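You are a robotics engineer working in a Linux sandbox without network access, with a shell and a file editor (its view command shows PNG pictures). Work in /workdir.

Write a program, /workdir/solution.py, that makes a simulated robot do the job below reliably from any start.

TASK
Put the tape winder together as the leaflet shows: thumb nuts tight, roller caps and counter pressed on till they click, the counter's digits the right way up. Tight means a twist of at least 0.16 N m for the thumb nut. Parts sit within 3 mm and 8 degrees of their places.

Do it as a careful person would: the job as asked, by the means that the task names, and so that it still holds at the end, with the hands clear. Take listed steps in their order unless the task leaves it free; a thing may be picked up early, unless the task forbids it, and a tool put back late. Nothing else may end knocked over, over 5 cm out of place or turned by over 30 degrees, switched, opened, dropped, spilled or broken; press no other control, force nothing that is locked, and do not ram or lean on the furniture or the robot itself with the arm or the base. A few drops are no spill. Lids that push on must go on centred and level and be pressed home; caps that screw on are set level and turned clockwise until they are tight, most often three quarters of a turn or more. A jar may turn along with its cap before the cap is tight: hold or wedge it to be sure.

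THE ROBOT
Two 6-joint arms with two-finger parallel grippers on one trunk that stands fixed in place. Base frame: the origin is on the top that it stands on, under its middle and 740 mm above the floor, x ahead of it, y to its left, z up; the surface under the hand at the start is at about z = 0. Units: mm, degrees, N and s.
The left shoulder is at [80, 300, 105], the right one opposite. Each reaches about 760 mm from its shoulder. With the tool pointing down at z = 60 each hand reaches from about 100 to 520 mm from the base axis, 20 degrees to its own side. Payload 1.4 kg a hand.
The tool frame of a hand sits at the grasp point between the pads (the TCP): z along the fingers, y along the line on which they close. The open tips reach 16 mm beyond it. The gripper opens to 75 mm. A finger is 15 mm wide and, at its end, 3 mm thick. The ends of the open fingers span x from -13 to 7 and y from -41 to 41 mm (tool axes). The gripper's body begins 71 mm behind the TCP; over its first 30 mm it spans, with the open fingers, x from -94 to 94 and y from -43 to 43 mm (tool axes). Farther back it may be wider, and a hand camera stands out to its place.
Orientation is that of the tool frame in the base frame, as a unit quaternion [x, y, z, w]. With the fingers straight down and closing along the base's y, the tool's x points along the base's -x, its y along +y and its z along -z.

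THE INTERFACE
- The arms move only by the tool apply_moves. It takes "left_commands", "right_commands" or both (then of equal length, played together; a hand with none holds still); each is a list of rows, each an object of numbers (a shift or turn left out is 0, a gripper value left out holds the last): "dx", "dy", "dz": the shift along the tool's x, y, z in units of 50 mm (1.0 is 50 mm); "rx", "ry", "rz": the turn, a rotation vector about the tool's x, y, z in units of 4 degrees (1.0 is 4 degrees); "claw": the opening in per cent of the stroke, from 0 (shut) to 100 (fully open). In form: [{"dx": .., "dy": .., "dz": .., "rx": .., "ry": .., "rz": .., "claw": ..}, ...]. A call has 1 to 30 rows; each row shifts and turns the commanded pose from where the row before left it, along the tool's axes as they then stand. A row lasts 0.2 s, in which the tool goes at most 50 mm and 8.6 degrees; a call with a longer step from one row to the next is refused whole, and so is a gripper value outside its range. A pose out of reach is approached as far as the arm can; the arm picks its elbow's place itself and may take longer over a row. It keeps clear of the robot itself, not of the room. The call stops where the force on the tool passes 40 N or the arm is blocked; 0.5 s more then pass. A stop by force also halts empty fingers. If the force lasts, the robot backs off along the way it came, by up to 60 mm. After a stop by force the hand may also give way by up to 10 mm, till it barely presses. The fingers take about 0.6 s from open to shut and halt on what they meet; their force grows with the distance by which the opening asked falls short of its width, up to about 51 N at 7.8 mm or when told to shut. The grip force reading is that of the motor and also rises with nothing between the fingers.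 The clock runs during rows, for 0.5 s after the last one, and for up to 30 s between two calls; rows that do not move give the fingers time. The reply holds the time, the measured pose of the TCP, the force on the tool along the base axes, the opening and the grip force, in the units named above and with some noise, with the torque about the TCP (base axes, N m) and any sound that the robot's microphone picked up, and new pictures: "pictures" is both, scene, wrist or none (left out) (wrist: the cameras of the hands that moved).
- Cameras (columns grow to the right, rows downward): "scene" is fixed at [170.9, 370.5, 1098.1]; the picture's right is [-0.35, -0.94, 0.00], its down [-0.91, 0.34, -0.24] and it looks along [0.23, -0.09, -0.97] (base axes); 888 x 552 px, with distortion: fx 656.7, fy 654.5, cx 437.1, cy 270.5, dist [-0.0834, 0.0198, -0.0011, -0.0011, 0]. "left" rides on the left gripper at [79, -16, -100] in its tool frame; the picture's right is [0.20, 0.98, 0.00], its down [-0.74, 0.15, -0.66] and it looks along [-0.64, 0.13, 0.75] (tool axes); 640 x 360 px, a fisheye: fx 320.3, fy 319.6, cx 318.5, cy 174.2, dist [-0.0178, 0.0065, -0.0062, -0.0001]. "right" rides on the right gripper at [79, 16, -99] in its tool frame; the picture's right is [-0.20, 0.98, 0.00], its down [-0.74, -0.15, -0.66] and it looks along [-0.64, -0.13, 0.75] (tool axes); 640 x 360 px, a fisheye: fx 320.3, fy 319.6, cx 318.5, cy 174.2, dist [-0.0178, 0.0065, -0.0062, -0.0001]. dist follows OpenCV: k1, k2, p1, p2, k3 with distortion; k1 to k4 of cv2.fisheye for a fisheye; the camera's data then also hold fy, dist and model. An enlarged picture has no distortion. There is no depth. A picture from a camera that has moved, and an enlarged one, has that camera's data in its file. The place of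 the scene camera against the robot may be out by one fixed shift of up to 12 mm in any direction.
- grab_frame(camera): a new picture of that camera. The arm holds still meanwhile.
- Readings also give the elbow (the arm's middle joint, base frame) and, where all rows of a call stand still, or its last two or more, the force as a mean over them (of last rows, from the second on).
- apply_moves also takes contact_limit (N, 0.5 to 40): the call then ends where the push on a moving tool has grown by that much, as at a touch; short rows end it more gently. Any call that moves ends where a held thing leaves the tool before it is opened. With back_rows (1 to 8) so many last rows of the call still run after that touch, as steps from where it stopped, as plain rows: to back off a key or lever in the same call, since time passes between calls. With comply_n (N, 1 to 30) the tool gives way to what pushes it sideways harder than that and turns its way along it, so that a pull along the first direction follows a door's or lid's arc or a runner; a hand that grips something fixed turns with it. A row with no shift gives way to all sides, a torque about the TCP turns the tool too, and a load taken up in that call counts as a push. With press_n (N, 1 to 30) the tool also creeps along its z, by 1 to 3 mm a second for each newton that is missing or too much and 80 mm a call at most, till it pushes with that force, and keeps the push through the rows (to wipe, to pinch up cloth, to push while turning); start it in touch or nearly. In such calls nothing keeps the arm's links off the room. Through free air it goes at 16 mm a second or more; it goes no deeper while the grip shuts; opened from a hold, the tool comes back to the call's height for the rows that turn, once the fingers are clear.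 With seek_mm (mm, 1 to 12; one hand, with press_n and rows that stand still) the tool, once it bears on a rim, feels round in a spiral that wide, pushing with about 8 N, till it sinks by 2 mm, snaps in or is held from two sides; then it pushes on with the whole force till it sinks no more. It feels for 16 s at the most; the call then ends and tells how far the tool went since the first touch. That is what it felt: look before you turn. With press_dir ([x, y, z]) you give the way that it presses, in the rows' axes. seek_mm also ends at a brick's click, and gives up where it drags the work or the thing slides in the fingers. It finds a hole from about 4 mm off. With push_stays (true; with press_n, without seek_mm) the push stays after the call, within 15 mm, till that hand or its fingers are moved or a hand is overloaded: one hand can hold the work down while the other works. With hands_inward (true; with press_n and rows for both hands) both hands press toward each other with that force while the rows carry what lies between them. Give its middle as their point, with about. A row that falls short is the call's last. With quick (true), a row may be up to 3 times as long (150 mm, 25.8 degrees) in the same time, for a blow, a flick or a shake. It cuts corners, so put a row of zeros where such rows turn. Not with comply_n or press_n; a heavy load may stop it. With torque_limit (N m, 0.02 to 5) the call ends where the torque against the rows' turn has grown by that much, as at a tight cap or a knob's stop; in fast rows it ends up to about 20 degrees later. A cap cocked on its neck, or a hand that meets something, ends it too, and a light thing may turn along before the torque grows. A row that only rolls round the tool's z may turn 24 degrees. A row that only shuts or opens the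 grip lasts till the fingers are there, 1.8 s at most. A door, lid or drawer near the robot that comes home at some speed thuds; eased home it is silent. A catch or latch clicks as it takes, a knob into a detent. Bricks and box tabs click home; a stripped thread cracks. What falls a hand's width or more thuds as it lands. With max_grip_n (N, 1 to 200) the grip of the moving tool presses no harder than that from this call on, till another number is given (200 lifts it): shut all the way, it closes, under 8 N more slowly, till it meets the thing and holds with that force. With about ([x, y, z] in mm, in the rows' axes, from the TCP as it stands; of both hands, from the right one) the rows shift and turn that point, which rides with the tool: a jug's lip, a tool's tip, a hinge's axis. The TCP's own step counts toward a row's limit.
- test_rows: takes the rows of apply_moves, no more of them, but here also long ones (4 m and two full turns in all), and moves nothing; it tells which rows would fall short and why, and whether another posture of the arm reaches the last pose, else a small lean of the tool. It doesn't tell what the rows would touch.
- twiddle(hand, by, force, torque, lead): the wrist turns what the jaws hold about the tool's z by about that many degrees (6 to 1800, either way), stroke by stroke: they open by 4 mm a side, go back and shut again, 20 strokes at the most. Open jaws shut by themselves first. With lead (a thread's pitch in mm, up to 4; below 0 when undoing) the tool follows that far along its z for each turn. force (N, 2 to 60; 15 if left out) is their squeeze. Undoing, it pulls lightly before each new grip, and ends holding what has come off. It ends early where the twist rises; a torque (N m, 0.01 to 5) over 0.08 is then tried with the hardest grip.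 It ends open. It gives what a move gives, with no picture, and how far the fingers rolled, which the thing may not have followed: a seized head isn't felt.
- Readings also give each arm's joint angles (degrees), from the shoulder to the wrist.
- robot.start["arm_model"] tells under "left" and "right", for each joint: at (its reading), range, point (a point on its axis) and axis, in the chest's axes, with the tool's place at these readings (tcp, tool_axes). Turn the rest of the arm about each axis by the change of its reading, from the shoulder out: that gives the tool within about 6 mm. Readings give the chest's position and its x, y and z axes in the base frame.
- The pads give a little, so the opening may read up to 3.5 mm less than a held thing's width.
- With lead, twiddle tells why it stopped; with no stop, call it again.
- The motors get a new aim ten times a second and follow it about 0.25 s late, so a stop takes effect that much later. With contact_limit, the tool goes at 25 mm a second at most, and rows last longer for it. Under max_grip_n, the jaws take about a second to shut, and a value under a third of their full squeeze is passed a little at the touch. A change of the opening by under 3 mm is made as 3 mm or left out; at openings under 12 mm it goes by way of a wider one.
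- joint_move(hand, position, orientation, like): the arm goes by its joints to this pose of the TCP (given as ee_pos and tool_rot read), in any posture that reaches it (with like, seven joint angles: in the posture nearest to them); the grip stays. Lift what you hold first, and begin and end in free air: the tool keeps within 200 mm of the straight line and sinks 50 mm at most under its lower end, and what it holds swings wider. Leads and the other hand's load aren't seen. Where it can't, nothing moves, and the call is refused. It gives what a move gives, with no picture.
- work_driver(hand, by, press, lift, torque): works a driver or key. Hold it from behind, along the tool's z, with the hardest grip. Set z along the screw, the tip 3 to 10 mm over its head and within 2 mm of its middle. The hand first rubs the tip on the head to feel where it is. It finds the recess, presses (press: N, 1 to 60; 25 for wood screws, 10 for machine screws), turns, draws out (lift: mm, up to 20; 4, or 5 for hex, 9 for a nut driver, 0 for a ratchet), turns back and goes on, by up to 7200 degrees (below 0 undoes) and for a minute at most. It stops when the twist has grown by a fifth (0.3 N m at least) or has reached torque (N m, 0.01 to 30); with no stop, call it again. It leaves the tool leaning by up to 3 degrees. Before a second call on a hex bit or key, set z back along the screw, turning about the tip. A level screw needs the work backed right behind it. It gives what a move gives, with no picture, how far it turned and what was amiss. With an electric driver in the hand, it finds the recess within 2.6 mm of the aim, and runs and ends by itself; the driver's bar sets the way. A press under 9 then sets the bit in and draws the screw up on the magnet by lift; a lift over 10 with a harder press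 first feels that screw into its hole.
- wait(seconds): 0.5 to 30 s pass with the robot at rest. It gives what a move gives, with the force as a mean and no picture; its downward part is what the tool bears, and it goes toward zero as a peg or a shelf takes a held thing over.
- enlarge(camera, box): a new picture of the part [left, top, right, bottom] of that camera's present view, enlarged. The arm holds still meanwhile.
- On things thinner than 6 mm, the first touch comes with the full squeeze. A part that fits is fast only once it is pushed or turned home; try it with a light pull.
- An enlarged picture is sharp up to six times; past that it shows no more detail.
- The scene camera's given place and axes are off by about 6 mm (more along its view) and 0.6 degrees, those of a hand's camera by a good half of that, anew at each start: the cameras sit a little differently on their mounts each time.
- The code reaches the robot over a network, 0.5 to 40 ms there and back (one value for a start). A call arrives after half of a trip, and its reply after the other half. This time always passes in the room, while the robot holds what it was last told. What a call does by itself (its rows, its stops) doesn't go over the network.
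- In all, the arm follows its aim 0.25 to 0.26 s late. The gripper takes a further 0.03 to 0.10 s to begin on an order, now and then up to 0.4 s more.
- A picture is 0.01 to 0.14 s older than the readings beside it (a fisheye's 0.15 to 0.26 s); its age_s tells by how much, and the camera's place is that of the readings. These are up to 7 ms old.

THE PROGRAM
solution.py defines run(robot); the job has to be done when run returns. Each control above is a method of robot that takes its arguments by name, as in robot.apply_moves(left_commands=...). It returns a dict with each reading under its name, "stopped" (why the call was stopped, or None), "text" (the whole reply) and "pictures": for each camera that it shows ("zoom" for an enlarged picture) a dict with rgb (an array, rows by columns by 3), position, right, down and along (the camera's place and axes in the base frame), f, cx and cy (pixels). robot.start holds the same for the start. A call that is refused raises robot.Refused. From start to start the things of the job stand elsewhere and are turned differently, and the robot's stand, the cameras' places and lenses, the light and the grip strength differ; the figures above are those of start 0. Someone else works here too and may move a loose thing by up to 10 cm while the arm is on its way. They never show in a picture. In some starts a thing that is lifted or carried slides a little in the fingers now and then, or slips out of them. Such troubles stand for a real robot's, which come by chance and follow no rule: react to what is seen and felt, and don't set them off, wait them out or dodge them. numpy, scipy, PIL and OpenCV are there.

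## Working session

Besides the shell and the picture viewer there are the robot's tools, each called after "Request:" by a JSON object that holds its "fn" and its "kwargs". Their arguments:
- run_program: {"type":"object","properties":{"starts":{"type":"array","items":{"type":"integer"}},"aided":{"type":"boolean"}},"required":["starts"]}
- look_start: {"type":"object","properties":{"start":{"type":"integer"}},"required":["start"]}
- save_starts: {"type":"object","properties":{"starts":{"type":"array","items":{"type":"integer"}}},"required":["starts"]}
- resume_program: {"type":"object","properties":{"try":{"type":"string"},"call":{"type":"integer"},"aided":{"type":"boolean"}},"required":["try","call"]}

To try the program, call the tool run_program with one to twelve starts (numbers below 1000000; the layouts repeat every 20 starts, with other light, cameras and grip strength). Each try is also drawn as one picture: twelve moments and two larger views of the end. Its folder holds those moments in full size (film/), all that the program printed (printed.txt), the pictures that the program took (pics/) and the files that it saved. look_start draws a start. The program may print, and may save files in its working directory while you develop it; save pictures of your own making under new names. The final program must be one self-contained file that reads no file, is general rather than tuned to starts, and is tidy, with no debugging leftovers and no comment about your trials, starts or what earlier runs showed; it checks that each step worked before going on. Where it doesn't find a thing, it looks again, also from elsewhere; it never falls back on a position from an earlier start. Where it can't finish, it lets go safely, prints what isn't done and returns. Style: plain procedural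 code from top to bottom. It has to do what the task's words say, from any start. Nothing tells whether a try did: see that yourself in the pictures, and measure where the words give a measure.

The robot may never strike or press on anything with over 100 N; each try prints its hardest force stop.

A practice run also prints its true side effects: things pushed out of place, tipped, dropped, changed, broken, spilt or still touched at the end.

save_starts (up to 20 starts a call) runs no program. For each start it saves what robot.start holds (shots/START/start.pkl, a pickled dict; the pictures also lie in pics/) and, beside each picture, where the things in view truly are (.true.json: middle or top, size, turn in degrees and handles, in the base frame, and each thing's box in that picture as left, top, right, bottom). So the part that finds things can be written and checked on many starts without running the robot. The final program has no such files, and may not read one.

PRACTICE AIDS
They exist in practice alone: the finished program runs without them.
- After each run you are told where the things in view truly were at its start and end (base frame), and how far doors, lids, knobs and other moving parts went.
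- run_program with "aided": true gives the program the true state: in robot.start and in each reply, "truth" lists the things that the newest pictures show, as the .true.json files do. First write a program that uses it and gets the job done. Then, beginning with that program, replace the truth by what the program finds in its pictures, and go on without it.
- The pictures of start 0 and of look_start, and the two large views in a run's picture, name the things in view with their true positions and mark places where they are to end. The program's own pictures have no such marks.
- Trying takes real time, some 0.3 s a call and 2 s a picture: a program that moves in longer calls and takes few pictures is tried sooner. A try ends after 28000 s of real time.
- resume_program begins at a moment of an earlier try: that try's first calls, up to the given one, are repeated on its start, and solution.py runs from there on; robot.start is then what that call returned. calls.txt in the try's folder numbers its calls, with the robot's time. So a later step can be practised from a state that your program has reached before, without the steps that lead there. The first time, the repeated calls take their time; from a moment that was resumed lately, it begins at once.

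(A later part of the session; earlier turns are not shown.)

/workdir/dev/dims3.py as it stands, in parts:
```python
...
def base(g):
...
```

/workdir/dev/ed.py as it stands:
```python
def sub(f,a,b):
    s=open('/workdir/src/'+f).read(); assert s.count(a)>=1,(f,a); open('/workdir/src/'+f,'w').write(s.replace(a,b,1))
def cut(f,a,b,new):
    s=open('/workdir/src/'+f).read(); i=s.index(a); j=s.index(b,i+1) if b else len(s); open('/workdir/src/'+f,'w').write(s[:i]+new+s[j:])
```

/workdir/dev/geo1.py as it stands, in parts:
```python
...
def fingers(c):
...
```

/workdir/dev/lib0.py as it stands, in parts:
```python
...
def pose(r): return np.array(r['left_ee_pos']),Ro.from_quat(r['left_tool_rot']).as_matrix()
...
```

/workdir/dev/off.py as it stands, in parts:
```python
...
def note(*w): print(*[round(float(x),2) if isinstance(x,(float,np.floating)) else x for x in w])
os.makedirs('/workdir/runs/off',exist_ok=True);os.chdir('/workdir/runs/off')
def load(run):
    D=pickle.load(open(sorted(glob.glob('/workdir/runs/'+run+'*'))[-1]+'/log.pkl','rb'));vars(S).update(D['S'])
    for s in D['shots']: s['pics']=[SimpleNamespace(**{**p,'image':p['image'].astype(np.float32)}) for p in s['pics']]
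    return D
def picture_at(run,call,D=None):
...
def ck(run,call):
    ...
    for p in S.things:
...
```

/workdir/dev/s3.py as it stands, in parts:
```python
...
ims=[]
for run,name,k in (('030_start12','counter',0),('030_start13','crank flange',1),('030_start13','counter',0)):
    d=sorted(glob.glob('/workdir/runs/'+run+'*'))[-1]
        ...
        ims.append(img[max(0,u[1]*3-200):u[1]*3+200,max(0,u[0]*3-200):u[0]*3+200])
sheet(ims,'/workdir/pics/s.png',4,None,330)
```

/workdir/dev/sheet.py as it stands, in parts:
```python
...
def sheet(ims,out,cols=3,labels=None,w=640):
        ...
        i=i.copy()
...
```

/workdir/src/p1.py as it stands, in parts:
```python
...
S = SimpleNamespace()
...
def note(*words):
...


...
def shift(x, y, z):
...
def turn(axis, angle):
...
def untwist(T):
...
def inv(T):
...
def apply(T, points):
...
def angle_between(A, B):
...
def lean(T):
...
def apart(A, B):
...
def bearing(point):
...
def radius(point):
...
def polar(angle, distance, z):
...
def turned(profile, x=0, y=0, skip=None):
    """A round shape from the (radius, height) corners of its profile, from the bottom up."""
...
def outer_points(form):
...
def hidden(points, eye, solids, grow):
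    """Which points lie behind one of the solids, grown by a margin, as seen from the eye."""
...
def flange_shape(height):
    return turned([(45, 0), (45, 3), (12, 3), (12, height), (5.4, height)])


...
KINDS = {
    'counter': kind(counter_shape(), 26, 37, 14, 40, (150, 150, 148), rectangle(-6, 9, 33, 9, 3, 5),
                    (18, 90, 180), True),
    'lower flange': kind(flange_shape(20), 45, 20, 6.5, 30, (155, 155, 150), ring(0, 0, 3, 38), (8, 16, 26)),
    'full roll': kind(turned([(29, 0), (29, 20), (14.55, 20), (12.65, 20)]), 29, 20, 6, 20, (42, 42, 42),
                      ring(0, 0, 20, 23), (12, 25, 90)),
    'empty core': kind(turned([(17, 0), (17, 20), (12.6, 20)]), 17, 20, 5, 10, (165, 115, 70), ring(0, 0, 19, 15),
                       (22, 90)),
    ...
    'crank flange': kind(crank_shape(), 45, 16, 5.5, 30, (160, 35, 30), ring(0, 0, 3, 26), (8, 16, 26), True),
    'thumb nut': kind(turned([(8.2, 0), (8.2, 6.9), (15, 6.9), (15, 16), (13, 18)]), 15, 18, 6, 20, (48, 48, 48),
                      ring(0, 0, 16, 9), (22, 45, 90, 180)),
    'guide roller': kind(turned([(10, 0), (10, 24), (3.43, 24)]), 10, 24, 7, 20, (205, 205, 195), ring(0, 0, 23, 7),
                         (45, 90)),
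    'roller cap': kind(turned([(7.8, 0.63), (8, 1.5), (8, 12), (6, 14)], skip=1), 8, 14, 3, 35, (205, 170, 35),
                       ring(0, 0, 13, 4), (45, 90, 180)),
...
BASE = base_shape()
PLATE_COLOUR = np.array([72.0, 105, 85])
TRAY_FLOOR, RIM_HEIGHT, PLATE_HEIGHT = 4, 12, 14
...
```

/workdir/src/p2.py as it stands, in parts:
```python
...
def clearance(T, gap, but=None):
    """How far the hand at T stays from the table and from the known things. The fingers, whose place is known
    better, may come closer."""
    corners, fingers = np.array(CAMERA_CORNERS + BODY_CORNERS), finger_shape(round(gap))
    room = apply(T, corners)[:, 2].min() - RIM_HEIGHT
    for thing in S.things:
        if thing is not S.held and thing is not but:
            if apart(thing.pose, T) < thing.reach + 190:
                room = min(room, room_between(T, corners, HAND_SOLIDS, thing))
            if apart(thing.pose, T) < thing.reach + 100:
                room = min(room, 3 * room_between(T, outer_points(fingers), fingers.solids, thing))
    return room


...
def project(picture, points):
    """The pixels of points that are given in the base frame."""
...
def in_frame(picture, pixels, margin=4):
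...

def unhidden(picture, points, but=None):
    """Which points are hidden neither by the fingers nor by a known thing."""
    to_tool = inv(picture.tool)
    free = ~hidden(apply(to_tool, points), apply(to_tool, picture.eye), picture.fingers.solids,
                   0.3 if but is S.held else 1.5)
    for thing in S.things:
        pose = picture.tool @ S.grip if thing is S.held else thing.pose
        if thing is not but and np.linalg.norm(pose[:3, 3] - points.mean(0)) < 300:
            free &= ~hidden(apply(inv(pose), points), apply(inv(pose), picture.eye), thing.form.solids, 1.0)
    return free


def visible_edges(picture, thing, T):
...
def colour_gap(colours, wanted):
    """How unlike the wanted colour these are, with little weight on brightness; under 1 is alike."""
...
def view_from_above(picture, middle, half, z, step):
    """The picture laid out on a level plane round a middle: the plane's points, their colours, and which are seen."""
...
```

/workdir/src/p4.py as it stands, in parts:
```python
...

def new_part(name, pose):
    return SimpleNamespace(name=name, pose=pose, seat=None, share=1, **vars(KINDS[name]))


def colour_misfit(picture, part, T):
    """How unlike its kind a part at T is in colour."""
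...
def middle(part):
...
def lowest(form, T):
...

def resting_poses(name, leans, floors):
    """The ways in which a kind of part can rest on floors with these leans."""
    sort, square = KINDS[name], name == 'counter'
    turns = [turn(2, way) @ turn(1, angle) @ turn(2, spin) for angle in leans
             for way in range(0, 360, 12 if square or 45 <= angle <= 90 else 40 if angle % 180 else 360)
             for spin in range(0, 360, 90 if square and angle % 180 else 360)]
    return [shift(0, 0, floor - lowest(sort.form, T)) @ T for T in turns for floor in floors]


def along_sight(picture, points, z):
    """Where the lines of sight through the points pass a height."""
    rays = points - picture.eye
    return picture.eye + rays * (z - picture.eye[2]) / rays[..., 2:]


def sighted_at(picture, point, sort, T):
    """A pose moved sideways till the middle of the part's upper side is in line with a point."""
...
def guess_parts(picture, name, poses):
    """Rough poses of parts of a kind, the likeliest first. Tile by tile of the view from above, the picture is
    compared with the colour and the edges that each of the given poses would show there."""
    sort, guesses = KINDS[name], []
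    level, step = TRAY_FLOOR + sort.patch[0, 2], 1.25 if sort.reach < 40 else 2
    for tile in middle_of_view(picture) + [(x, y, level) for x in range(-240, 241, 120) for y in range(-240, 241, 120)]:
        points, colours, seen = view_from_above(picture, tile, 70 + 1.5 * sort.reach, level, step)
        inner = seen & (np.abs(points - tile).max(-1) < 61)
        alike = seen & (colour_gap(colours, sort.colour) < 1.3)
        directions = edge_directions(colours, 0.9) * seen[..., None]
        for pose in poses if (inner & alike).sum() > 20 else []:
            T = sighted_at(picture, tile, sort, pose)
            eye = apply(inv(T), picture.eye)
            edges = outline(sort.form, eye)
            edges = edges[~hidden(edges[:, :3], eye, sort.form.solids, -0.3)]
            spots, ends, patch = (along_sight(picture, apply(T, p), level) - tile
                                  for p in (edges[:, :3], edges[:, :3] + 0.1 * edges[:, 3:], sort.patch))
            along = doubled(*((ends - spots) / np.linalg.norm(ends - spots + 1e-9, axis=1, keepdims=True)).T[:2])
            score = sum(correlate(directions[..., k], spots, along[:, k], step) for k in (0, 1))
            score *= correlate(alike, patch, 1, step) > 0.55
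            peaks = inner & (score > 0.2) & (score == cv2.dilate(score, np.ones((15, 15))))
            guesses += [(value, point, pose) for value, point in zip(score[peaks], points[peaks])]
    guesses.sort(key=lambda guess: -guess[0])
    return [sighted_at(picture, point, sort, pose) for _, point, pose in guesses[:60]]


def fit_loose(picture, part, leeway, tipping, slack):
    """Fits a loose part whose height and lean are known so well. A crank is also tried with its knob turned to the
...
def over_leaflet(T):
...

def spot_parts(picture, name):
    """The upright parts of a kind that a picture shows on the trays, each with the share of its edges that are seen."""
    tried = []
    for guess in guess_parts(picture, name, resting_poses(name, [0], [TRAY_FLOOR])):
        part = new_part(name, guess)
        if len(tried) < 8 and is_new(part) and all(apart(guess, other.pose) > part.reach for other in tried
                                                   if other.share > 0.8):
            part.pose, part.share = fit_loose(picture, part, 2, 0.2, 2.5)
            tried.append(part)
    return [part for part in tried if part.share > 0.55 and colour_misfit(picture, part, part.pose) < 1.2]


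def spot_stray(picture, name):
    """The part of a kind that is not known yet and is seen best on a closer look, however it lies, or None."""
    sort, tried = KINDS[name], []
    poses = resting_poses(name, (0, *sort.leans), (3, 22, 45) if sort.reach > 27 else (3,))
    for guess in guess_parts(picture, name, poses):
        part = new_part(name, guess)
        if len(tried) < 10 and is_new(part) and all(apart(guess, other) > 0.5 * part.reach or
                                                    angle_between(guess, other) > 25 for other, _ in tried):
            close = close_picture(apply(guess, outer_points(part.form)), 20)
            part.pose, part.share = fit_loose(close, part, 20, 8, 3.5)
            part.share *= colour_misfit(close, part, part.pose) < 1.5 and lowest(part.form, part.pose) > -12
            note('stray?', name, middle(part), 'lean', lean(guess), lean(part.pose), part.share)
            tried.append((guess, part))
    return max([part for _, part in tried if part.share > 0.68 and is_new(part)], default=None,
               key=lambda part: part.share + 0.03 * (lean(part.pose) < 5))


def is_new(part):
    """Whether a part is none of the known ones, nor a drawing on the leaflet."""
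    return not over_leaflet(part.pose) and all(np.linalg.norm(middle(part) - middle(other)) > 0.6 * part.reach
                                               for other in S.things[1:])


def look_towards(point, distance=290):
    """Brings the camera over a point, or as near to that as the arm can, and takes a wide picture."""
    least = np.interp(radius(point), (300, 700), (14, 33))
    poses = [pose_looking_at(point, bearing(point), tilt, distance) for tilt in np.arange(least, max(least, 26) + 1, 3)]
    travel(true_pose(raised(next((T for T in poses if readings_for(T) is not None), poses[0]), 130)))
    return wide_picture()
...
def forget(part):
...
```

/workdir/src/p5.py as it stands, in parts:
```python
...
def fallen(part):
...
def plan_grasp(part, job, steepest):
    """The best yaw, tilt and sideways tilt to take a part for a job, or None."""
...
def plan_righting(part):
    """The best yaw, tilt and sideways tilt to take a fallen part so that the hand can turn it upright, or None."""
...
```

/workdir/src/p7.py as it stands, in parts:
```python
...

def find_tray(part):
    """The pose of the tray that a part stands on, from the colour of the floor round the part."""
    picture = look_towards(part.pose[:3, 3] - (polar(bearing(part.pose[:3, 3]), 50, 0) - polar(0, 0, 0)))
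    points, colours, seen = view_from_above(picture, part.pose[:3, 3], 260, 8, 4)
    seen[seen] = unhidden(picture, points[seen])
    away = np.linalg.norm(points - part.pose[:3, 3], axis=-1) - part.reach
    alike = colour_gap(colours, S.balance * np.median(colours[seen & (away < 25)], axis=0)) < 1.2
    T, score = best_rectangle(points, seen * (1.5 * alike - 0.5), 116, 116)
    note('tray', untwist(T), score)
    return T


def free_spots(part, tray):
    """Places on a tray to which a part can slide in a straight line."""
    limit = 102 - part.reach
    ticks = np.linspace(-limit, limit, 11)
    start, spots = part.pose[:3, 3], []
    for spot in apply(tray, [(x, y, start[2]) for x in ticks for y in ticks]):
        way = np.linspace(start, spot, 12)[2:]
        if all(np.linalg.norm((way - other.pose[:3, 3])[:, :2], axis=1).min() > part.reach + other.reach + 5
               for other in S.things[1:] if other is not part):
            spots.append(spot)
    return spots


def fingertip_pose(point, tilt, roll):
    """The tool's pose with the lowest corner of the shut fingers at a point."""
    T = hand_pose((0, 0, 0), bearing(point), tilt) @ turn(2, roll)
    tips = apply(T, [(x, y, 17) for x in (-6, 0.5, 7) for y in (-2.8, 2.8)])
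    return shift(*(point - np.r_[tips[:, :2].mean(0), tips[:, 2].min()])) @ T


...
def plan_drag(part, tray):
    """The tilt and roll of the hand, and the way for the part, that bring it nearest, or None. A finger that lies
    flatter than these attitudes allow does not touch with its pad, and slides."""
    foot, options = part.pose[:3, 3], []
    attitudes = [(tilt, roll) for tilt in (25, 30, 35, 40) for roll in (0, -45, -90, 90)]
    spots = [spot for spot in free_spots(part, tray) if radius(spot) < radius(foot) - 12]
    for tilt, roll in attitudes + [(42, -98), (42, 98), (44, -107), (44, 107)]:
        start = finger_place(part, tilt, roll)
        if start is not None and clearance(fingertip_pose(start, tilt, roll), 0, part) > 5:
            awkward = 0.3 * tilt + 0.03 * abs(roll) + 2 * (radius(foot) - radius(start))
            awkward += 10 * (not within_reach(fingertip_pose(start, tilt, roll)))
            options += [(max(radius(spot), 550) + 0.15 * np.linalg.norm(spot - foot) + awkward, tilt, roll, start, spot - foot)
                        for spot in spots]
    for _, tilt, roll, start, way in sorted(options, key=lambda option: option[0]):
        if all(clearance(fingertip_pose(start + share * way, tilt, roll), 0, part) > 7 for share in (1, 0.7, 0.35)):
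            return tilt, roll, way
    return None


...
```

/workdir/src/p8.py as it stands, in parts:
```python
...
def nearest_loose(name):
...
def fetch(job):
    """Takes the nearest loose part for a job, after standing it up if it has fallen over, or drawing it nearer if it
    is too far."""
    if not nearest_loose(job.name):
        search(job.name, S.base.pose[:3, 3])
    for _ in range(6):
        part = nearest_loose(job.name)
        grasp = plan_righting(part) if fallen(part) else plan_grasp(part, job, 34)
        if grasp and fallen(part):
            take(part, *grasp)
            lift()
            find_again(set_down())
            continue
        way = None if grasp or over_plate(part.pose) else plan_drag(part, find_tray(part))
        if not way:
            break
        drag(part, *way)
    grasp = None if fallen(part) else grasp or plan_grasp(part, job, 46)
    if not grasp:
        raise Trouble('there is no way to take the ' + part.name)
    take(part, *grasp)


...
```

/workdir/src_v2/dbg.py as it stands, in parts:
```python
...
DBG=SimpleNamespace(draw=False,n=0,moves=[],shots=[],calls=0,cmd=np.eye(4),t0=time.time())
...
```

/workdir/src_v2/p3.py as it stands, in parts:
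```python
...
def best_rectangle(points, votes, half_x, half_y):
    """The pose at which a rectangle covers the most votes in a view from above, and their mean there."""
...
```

```bash
cd /workdir && grep -l "left the tool" runs/*/log.txt; for r in 020_start2 030_start12 034_start12; do echo "== $r"; grep -B6 -m1 "left the tool" runs/$r/log.txt | grep -v settle | cut -c1-150; done; cat dev/mv.py; python3 dev/mv.py 034_start12 114 121 | cut -c1-170;  grep -h "\] held " runs/03*/log.txt | sed 's/[][]/ /g' | awk '{n=NF; m=0; for(i=n-6;i<n;i++){a=$i<0?-$i:$i; if(a>m)m=a}; if(m>3.5)print}' | head -20
```

```text
runs/020_start2/log.txt
runs/030_start12/log.txt
runs/031_start9/log.txt
runs/034_start12/log.txt
== 020_start2
[39] ===== counter (np.float64(45.11624467404488), 22, -5) 20.1
[42] loose counter [586.75 430.75   3.7 ] moved [ 1.04 -1.01  0.86] 1.0 0.8
[44] loose counter [585.45 429.83   2.69] moved [-1.3  -0.93 -1.01] 0.98 1.09
[44] grasp miss [-0.07 -0.31 -0.6 ]
[44] grasp miss [-0.68 -0.3  -0.16  0.27 -0.53 -0.34]
[45] gap 32.2 32 37.8
[46]    >> apply_moves {} | stopped in row 4 (left hand): the held thing left the tool; the commanded pose is now the measured one
== 030_start12
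[247] plan lower flange (np.float64(-9.622481560964879), 28, 0) 8.69
[252] loose lower flange [620.16 403.65   0.09] moved [-1.42  0.8  -1.31] 0.76 0.29
[254] loose lower flange [619.86 404.07  -0.  ] moved [-0.3   0.42 -0.1 ] 0.95 0.28
[254] grasp miss [-1.9   1.16 -0.97 -0.07 -0.36  0.21]
[255] gap 23.2 24 27.9
[257] held lower flange [ 0.05  0.   -0.21  0.02 -0.19 -0.  ] 0.86
[258]    >> apply_moves {} | stopped in row 7 (left hand): the held thing left the tool; the commanded pose is now the measured one
== 034_start12
[109] plan lower flange (np.float64(-9.464943088969672), 28, 0) 8.44
[113] loose lower flange [614.58 403.88  -1.59] moved [-1.21  0.52 -1.54] lean 0.32 0.69 0.27
[115] loose lower flange [614.45 403.13  -1.92] moved [-0.13 -0.75 -0.33] lean 0.35 0.84 0.28
[115] grasp miss [-2.54 -0.94 -0.47 -0.17 -0.65  0.11]
[116] gap 23.0 24 29.1
[118] held lower flange [-0.34  0.06 -0.12 -0.03  0.   -0.  ] 0.83
[119]    >> apply_moves {} | stopped in row 4 (left hand): the held thing left the tool; the commanded pose is now the measured one
import sys;sys.path.insert(0,'/workdir/dev')
exec(open('/workdir/dev/off.py').read())
D=load(sys.argv[1])
np.set_printoptions(precision=1)
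for m in D['moves']:
    if int(sys.argv[2])<=m['call']<=int(sys.argv[3]): print(m['call'],'t%.0f'%m['t'],'tool',m['tool'][:3,3],'r%d'%radius(m['tool'][:3,3]),'q',m['q'],'lead',m['aim']-m['q'],'F',m['F'],'gap',m['gap'],m['gf'],(m['stopped'] or '')[:40])
114 t223 tool [606.9 405.4  20.5] r556 q [-12.4  56.3  45.8  53.   81.5 -19.4] lead [ 0.1 -1.1  0.2 -0.5 -0.   0.1] F [5.4, 0.5, 0.2] gap 41.6 0.0 
116 t225 tool [607.6 406.   19.9] r557 q [-12.4  55.9  46.7  52.1  81.4 -19.4] lead [ 0.2 -0.7 -0.7  0.5  0.1  0. ] F [2.7, 1.5, -0.2] gap 23.0 29.1 
117 t226 tool [605.7 405.6  42.1] r555 q [-12.4  56.2  41.1  57.7  81.5 -19.4] lead [-0.   1.1 -1.9  1.2 -0.1  0. ] F [-5.0, -0.6, -1.1] gap 23.0 29.1 
119 t228 tool [605.5 407.3  69.7] r555 q [-12.6  59.3  28.8  67.   81.5 -19.4] lead [  6.9 -38.   56.7 -21.3   9.9  19.6] F [0.0, -0.5, -0.3] gap 0.5 0.1 stopped in row 4
120 t229 tool [606.  405.   70.6] r556 q [-12.3  59.2  28.8  67.   81.6 -19.4] lead [-0.3  0.1 -0.   0.  -0.1 -0.1] F [-0.2, 0.6, 0.2] gap 0.5 0.1 
121 t230 tool [606.2 404.9  71. ] r556 q [-12.3  59.1  28.9  66.9  81.6 -19.4] lead [-0.   0.1 -0.1  0.1  0.   0. ] F [2.6, 0.6, 1.7] gap 0.5 0.0 
 69  held counter  -0.22 -1.66  1.65 -4.05  1.06  1.41  0.92
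 120  held lower flange   0.22 -0.06 -7.12 -0.06 -0.71  0.    0.79
 66  held counter  -0.01 -1.89 -0.02 -4.53  0.8   1.46  0.93
 308  held thumb nut  -0.53 -0.37 -0.46 -1.96  3.54  0.    0.83
 734  held roller cap   -0.53  -0.09   0.32  -0.99 -16.12  -0.09  0.9
 87  held counter   2.41  1.08 -0.24  0.09 -6.82  1.68  0.53
```

```bash
cd /workdir && cat > /tmp/e.py <<'E'
exec(open('/workdir/dev/ed.py').read())
cut('p7.py','def find_tray(part):','def fingertip_pose','''def find_tray(part):
    """The pose of the far tray, from its colour."""
    picture = look_towards(part.pose[:3, 3] - (polar(bearing(part.pose[:3, 3]), 50, 0) - polar(0, 0, 0)))
    points, colours, seen = view_from_above(picture, part.pose[:3, 3], 300, 8, 4)
    seen[seen] = unhidden(picture, points[seen])
    T, score = best_rectangle(points, seen * (1.5 * (colour_gap(colours, TRAY_COLOUR) < 0.9) - 0.5), 116, 116)
    note('tray', untwist(T), score)
    return T


def free_spots(part, tray):
    """Nearer places to which a part can slide in a straight line without meeting the tray's rim or another thing."""
    start, ticks = part.pose[:3, 3], np.arange(-160, 161, 10)
    spots = start + [(x, y, 0) for x in ticks for y in ticks if radius(start + (x, y, 0)) < radius(start) - 12]
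    ways = np.linspace(start, spots, 24)
    room = np.min([np.abs(np.abs(apply(inv(tray), ways)[..., :2]).max(-1) - 112) - 5,
                   (np.abs(apply(inv(S.base.pose), ways)[..., :2]) - (135, 80)).max(-1)] +
                  [np.linalg.norm((ways - other.pose[:3, 3])[..., :2], axis=-1) - other.reach
                   for other in S.things[1:] if other is not part], axis=0) - part.reach - 5
    return spots[(room >= np.minimum(room[0] - 1, 0)).all(0) & (room[-1] > 0)]


''')
sub('p7.py',"    spots = [spot for spot in free_spots(part, tray) if radius(spot) < radius(foot) - 12]\n","    spots = free_spots(part, tray)\n")
sub('p1.py',"PLATE_COLOUR = np.array([72.0, 105, 85])","PLATE_COLOUR, TRAY_COLOUR = np.array([(72.0, 105, 85), (62, 98, 130)])")
E
python3 /tmp/e.py; cat > dev/s5.py <<'E'
import sys;sys.path.insert(0,'/workdir/dev')
exec(open('/workdir/dev/off.py').read())
DBG.draw=False
ims=[]
for run in ('034_start9','034_start10','034_start12','034_start14','034_start16','030_start13'):
    L=open(glob.glob('/workdir/runs/'+run+'/log.txt')[0]).read().split('\n')
    k=[int(l[1:l.index(']')]) for l in L if '] tray' in l][0]
    c=max(int(l[1:l.index(']')]) for l in L if '=====' in l and int(l[1:l.index(']')])<k)
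    ck(run,c);part=nearest_loose('lower flange')
    picture=picture_at(run,k)
    look_towards=lambda p:picture
    tray=find_tray(part)
    points, colours, seen = view_from_above(picture, part.pose[:3, 3], 300, 8, 4)
    seen[seen] = unhidden(picture, points[seen])
    g=colour_gap(colours, TRAY_COLOUR);ins=seen&(np.abs(apply(inv(tray),points)[...,:2]).max(-1)<100)
    print(np.median(colours[ins],axis=0)*S.balance,np.median(g[ins]),np.percentile(g[seen&~ins],20),plan_drag(part,tray))
    im=(colours*seen[...,None]).astype(np.uint8);im[seen&(g<.9),0]=200
    im=cv2.resize(im,None,fx=3,fy=3)
    P=(apply(tray,[(-116,-116,0),(116,-116,0),(116,116,0),(-116,116,0)])-points[0,0])[:,:2]*.75+1
    cv2.polylines(im,[P.astype(np.int32)],True,(255,255,0))
    for s in free_spots(part,tray): cv2.circle(im,tuple(((s-points[0,0])[:2]*.75+1).astype(int).tolist()),1,(0,255,0),-1)
    ims+=[im]
sheet(ims,'/workdir/pics/s.png',3,None,330)
E
python3 dev/s5.py
```

```text
tray [692.91 448.67   0.     0.     0.    45.  ] 0.5
[ 65.84  95.45 110.87] 0.47357486074955674 1.414872139741257 (30, -90, array([-50.,  50.,   0.]))
tray [638.98 425.81   0.     0.     0.    45.  ] 0.73
[ 73.67 108.84 125.82] 0.4211594294617027 1.3980802469583036 (35, -90, array([-120.,  -30.,    0.]))
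tray [690.41 435.82   0.     0.     0.    45.  ] 0.5
[ 63.31  91.45 106.05] 0.5209564436803764 1.4309413599575882 (25, -90, array([-50.,  50.,   0.]))
tray [673.96 449.8    0.     0.     0.    48.  ] 0.54
[ 73.72 106.31 123.21] 0.45033444954004875 1.4316978789549826 (25, -90, array([-50.,  50.,   0.]))
tray [673.53 445.5    0.     0.     0.    45.  ] 0.58
[ 60.4   88.54 102.54] 0.462996325704442 1.4121961242086079 (25, -90, array([-50.,  50.,   0.]))
tray [651.58 485.06   0.     0.     0.    45.  ] 0.72
[ 70.03 100.72 117.  ] 0.4457840481204611 1.4447794450077145 (40, -90, array([-120.,  -30.,    0.]))
```

View /workdir/pics/s.png

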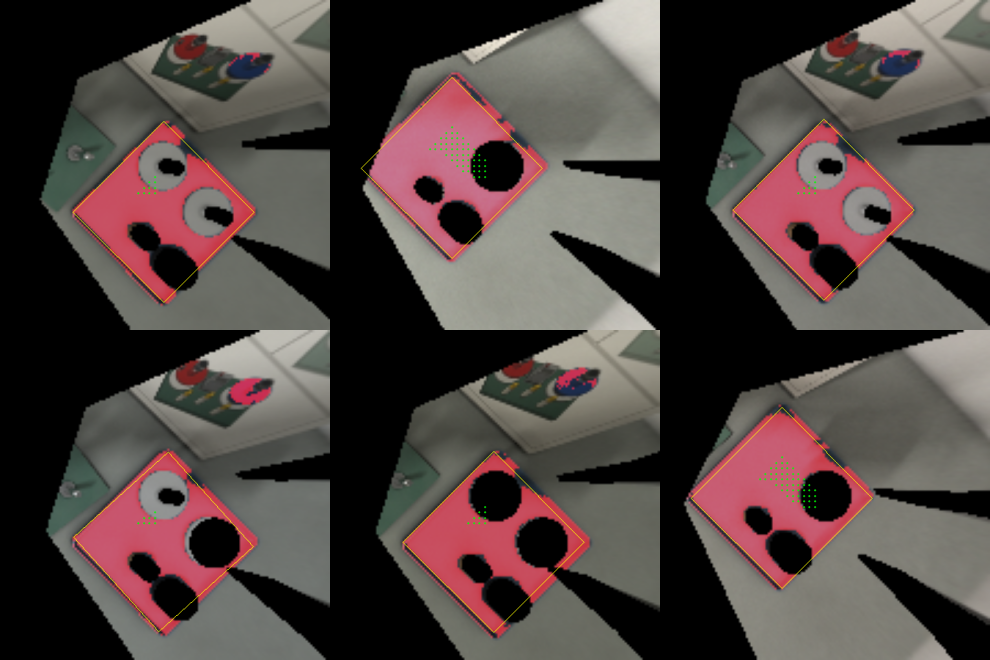

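```bash
cd /workdir && cat > /tmp/e.py <<'E'
exec(open('/workdir/dev/ed.py').read())
sub('p1.py',"(62, 98, 130)","(67, 98, 114)")
sub('p1.py',"turned([(45, 0), (45, 3), (12, 3), (12, height), (5.4, height)])","turned([(5.4, 0), (45, 0), (45, 3), (12, 3), (12, height), (5.4, height)])")
sub('p1.py',"turned([(8.2, 0), (8.2, 6.9)","turned([(4, 0), (8.2, 0), (8.2, 6.9)")
sub('p1.py',"turned([(7.8, 0.63), (8, 1.5), (8, 12), (6, 14)], skip=1)","turned([(3, 0.63), (7.8, 0.63), (8, 1.5), (8, 12), (6, 14)], skip=2)")
sub('p1.py',"turned([(10, 0), (10, 24)","turned([(3.43, 0), (10, 0), (10, 24)")
sub('p1.py',"turned([(17, 0), (17, 20)","turned([(12.6, 0), (17, 0), (17, 20)")
sub('p1.py',"turned([(29, 0), (29, 20)","turned([(12.65, 0), (29, 0), (29, 20)")
sub('p4.py',"""def new_part(name, pose):
    return SimpleNamespace(name=name, pose=pose, seat=None, share=1, **vars(KINDS[name]))""","""def new_part(name, pose, share):
    return SimpleNamespace(name=name, pose=pose, seat=None, share=share, **vars(KINDS[name]))""")
sub('p4.py','''    """Rough poses of parts of a kind, the likeliest first.''','''    """Parts of a kind at rough poses, the likeliest first.''')
sub('p4.py',"""    return [sighted_at(picture, point, sort, pose) for _, point, pose in guesses[:60]]""","""    parts = [new_part(name, sighted_at(picture, point, sort, pose), value) for value, point, pose in guesses[:200]]
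    return [part for part in parts if is_new(part)]""")
cut('p4.py','def spot_parts(','def is_new','''def spot_parts(picture, name):
    """The upright parts of a kind that a picture shows on the trays, each with the share of its edges that are seen."""
    tried = []
    for part in guess_parts(picture, name, resting_poses(name, 0, [TRAY_FLOOR])):
        if len(tried) < 8 and all(apart(part.pose, other.pose) > part.reach for other in tried if other.share > 0.8):
            part.pose, part.share = fit_loose(picture, part, 2, 0.2, 2.5)
            tried.append(part)
    return [part for part in tried if part.share > 0.55 and colour_misfit(picture, part, part.pose) < 1.2]


def examine(guesses):
    """Takes a close picture of a place, fits the best guesses for each way of resting there, and returns the one
    that explains most of the picture's edges, or None."""
    picture = close_picture(apply(guesses[0].pose, outer_points(guesses[0].form)), 25)
    tried, fits = [], []
    for part in guesses:
        alike = [T for T in tried if abs(lean(T) - lean(part.pose)) < 1]
        if len(alike) < (8 if part.keyed else 4) and all(angle_between(T, part.pose) > 20 or apart(T, part.pose) > 6
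                                                        for T in alike):
            tried.append(part.pose)
            part.pose, part.share = fit_loose(picture, part, 15, 6, 3.5)
            note('   stray?', part.name, middle(part), 'lean', lean(tried[-1]), lean(part.pose), part.share, len(visible_edges(picture, part, part.pose)), colour_misfit(picture, part, part.pose))
            if part.share > 0.55 and colour_misfit(picture, part, part.pose) < 1.5 and is_new(part):
                fits += [part] * (lowest(part.form, part.pose) > -12)
    return max(fits, default=None, key=lambda part: (part.share - 0.45 + 0.05 * (lean(part.pose) < 4)) *
               len(visible_edges(picture, part, part.pose))**0.5)


def spot_stray(picture, name):
    """A part of a kind that is not known yet, however it lies, or None."""
    sort, found = KINDS[name], []
    floors = (3, 22, 45) if sort.reach > 27 else (3,)
    guesses = sorted((part for angle in (0, *sort.leans)
                      for part in guess_parts(picture, name, resting_poses(name, angle, floors))), key=lambda part: -part.share)
    for _ in range(3):
        if guesses and not any(part and part.share > 0.75 for part in found):
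            spots = along_sight(picture, np.array([middle(part) for part in guesses]), 10)
            here = np.linalg.norm(spots - spots[0], axis=1) < sort.reach
            found.append(examine([part for part, near in zip(guesses, here) if near]))
            guesses = [part for part, near in zip(guesses, here) if not near]
    return max(filter(None, found), default=None, key=lambda part: part.share)


''')
cut('p4.py','def resting_poses(','def along_sight','''def resting_poses(name, angle, floors):
    """The ways in which a kind of part can rest on floors, leaning by an angle."""
    sort, square = KINDS[name], name == 'counter'
    turns = [turn(2, way) @ turn(1, angle) @ turn(2, spin)
             for way in range(0, 360, 12 if square or 45 <= angle <= 90 else 40 if angle % 180 else 360)
             for spin in range(0, 360, 90 if square and angle % 180 else 360)]
    return [shift(0, 0, floor - lowest(sort.form, T)) @ T for T in turns for floor in floors]


''')
E
python3 /tmp/e.py; cat > dev/s6.py <<'E'
import sys;sys.path.insert(0,'/workdir/dev')
exec(open('/workdir/dev/off.py').read())
DBG.draw=False
ims=[]
def test(run,c,k,name,closes,drop):
    global close_picture
    ck(run,c);S.held=None
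    for i in range(drop): forget(nearest_loose(name))
    D=pickle.load(open(glob.glob('/workdir/runs/'+run+'/log.pkl')[0],'rb'))
    pics=[picture_at(run,j,D) for j in closes]
    picture=picture_at(run,k,D)
    def close_picture(points,m):
        ok=[p for p in pics if in_frame(p,project(p,points)).all()]
        return ok[0] if ok else picture
    t=time.time();part=spot_stray(picture,name)
    print('=>',part and (middle(part),lean(part.pose),part.share),time.time()-t)
    if part:
        p=close_picture(apply(part.pose,outer_points(part.form)),0);im=p.image.astype(np.uint8).copy()
        for w in project(p,apply(part.pose,visible_edges(p,part,part.pose)[:,:3])): cv2.circle(im,tuple(w.astype(int).tolist()),1,(255,0,255),-1)
        ims.append(im)
if __name__=='__main__':
    test('034_start15',56,65,'counter',range(66,76),1)
    test('034_start15',56,102,'counter',range(103,113),1)
    test('034_start12',[int(os.path.basename(f)[2:-4]) for f in sorted(glob.glob('/workdir/runs/034_start12/ck*'),key=os.path.getmtime)][1],126,'lower flange',range(127,137),1)
    sheet(ims,'/workdir/pics/s.png',3,None,400)
E
python3 dev/s6.py | cut -c1-120
```

```text
   stray? counter [666.68 435.31  14.57] lean 90.0 86.08 0.54 160 0.51
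   stray? counter [666.67 435.3   14.57] lean 90.0 86.07 0.54 160 0.63
   stray? counter [667.2  435.68  12.82] lean 90.0 87.08 0.39 223 0.83
   stray? counter [670.53 438.37  10.54] lean 90.0 85.74 0.45 232 0.67
   stray? counter [661.31 434.54  16.39] lean 180.0 179.42 0.76 160 0.87Traceback (most recent call last):
  File "/workdir/dev/s6.py", line 22, in <module>
    test('034_start15',56,65,'counter',range(66,76),1)
    ~~~~^^^^^^^^^^^^^^^^^^^^^^^^^^^^^^^^^^^^^^^^^^^^^^
  File "/workdir/dev/s6.py", line 15, in test
    t=time.time();part=spot_stray(picture,name)
                       ~~~~~~~~~~^^^^^^^^^^^^^^
  File "<string>", line 1013, in spot_stray
  File "<string>", line 998, in examine
TypeError: can't multiply sequence by non-int of type 'numpy.bool'
```

```bash
cd /workdir && cat > /tmp/e.py <<'E'
exec(open('/workdir/dev/ed.py').read())
sub('p4.py',"""            if part.share > 0.55 and colour_misfit(picture, part, part.pose) < 1.5 and is_new(part):
                fits += [part] * (lowest(part.form, part.pose) > -12)
""","""            if part.share > 0.55 and colour_misfit(picture, part, part.pose) < 1.5 and is_new(part):
                fits.append(part)
""")
sub('p4.py','''    """Whether a part is none of the known ones, nor a drawing on the leaflet."""
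    return not over_leaflet(part.pose) and all(np.linalg.norm(middle(part) - middle(other)) > 0.6 * part.reach
                                               for other in S.things[1:])''','''    """Whether a part is none of the known ones, nor a drawing on the leaflet."""
    if over_leaflet(part.pose) or middle(part)[2] < -5:
        return False
    return all(np.linalg.norm(middle(part) - middle(other)) > 0.6 * part.reach for other in S.things[1:])''')
E
python3 /tmp/e.py; python3 dev/s6.py | cut -c1-120 | awk '/=>/ || $(NF-2)>0.5'
```

```text
   stray? counter [666.68 435.31  14.57] lean 90.0 86.08 0.54 160 0.51
   stray? counter [666.67 435.3   14.57] lean 90.0 86.07 0.54 160 0.63
   stray? counter [661.31 434.54  16.39] lean 180.0 179.42 0.76 160 0.87
   stray? counter [661.31 434.54  16.39] lean 180.0 179.42 0.76 160 1.09
   stray? counter [661.2  434.5   19.33] lean 0.0 0.22 0.82 234 0.53
   stray? counter [658.94 433.82  21.78] lean 0.0 3.74 0.54 234 1.99
   stray? counter [662.55 434.84  17.89] lean 18.0 6.55 0.56 234 0.55
=> (array([661.2 , 434.5 ,  19.33]), np.float64(0.2177583933315088), np.float64(0.8247863247863247)) 41.916998624801636
   stray? counter [415.06 534.93  10.1 ] lean 90.0 95.94 1.0 6 9
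   stray? counter [414.71 533.9   16.46] lean 90.0 96.93 1.0 16 9
   stray? counter [428.77 542.44  20.95] lean 90.0 96.91 0.98 65 1.92
   stray? counter [441.34 551.16  17.52] lean 90.0 96.64 0.98 101 9
   stray? counter [414.47 533.37  19.78] lean 90.0 97.17 1.0 43 9
   stray? counter [420.12 537.3   15.19] lean 90.0 95.98 1.0 20 9
   stray? counter [437.42 548.42  18.7 ] lean 90.0 97.0 0.97 73 1.93
   stray? counter [285.63 373.    18.72] lean 90.0 91.5 0.56 160 0.33
   stray? counter [285.65 373.01  18.68] lean 90.0 91.51 0.56 160 0.31
   stray? counter [461.22 564.19  18.57] lean 90.0 95.82 0.97 147 1.93
   stray? counter [459.59 562.65  22.85] lean 90.0 95.91 0.94 154 1.91
   stray? counter [457.28 561.79  16.79] lean 90.0 96.47 0.95 123 1.92
   stray? counter [449.76 556.26  21.01] lean 90.0 96.14 0.95 124 1.93
   stray? counter [473.92 572.48  20.97] lean 90.0 95.25 0.92 149 1.9
=> (array([285.63, 373.  ,  18.72]), np.float64(91.49587804205592), np.float64(0.55625)) 40.09880208969116
   stray? lower flange [610.56 406.78   8.24] lean 0.0 0.62 0.62 236 0.27
   stray? lower flange [610.57 406.78   8.24] lean 8.0 0.61 0.6 239 0.27
   stray? lower flange [610.56 406.77   8.25] lean 8.0 0.62 0.62 236 0.27
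   stray? lower flange [760.66 435.71   6.91] lean 8.0 0.66 0.64 149 0.27
   stray? lower flange [760.66 435.68   6.95] lean 8.0 0.54 0.66 150 0.28
=> (array([610.56, 406.78,   8.24]), np.float64(0.6157209817363706), np.float64(0.6186440677966102)) 13.292324542999268
```

View /workdir/pics/s.png

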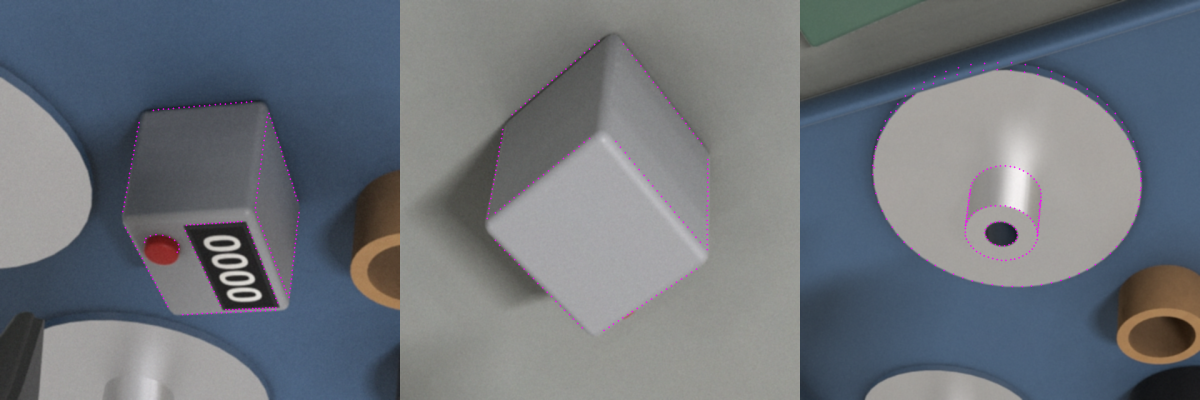

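```bash
cd /workdir && cat > dev/s7.py <<'E'
import sys;sys.path.insert(0,'/workdir/dev')
exec(open('/workdir/dev/off.py').read())
ck('034_start15',56)
ims=[]
for k in (102,107):
    p=picture_at('034_start15',k);im=p.image.astype(np.uint8).copy()
    for w in project(p,[(415,535,10),(461,564,18)]): cv2.circle(im,tuple(w.astype(int).tolist()),8,(255,0,255),2)
    ims.append(im)
sheet(ims,'/workdir/pics/s.png',2,None,450)
E
python3 dev/s7.py
```

```text
(no output)
```

View /workdir/pics/s.png

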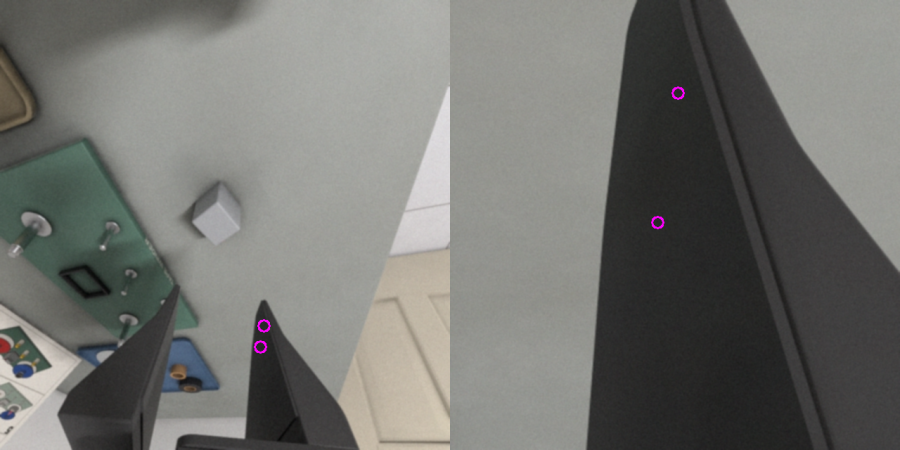

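```bash
cd /workdir && cat > dev/s7.py <<'E'
import sys;sys.path.insert(0,'/workdir/dev')
exec(open('/workdir/dev/off.py').read())
ck('034_start15',56);forget(nearest_loose('counter'))
p=picture_at('034_start15',102);print(S.gap)
G=[g for g in guess_parts(p,'counter',resting_poses('counter',90,[3])) if np.linalg.norm(middle(g)[:2]-(461,564))<15]
ims=[]
for q in (p,picture_at('034_start15',107)):
  for g in G[:2]:
    T,s=fit_loose(q,g,15,6,3.5);print(g.share,s,T[:3,3])
    im=q.image.astype(np.uint8).copy()
    for w in project(q,apply(T,visible_edges(q,g,T)[:,:3])): cv2.circle(im,tuple(w.astype(int).tolist()),1,(255,0,255),-1)
    ims.append(im)
sheet(ims,'/workdir/pics/s.png',4,None,330)
E
python3 dev/s7.py
```

```text
44.2
0.6714692 0.9733333333333334 [451.24 579.52  21.91]
0.6550722 0.9733333333333334 [448.7  577.5   24.78]
0.6714692 0.9655172413793104 [450.75 579.32  19.68]
0.6550722 0.9391891891891891 [448.44 577.39  23.19]
```

View /workdir/pics/s.png

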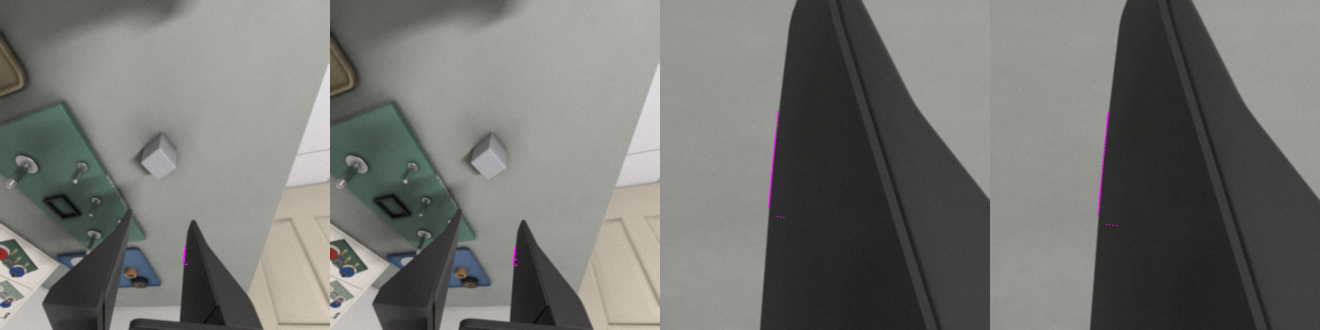

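```bash
cd /workdir && cat > /tmp/e.py <<'E'
exec(open('/workdir/dev/ed.py').read())
cut('p2.py','def unhidden(','    for thing in S.things:','''def past_fingers(picture, points, margin):
    to_tool = inv(picture.tool)
    return ~hidden(apply(to_tool, points), apply(to_tool, picture.eye), picture.fingers.solids, margin)


def unhidden(picture, points, but=None):
    """Which points are hidden neither by the fingers nor by a known thing."""
    free = past_fingers(picture, points, 0.3 if but is S.held else 1.5)
''')
sub('p4.py',"""        inner = seen &""","""        seen[seen] = past_fingers(picture, points[seen], 3)
        inner = seen &""")
sub('p8.py',"grasp = plan_righting(part) if fallen(part) else plan_grasp(part, job, 34)","grasp = plan_righting(part) if fallen(part) else plan_grasp(part, job, 34 if part.reach > 0.8 * part.height else 46)")
E
python3 /tmp/e.py; python3 dev/s6.py | cut -c1-120 | awk '/=>/ || $(NF-2)>0.7'; sh b.sh t12
```

```text
   stray? counter [661.31 434.54  16.39] lean 180.0 179.42 0.76 160 0.87
   stray? counter [661.31 434.54  16.39] lean 180.0 179.42 0.76 160 1.09
   stray? counter [661.2  434.5   19.33] lean 0.0 0.22 0.82 234 0.53
=> (array([661.2 , 434.5 ,  19.33]), np.float64(0.2177583933315088), np.float64(0.8247863247863247)) 38.74656701087952
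   stray? counter [499.57 589.73  21.97] lean 90.0 94.92 0.92 152 1.87
   stray? counter [524.74 607.52  16.65] lean 90.0 94.79 0.91 159 1.87
   stray? counter [493.98 586.08  20.28] lean 90.0 94.85 0.93 156 1.87
=> (array([512.64, 560.92,  19.27]), np.float64(85.05491494356414), np.float64(0.596)) 37.94513297080994
=> (array([610.56, 406.78,   8.24]), np.float64(0.6157209817363706), np.float64(0.6186440677966102)) 11.942217826843262
```

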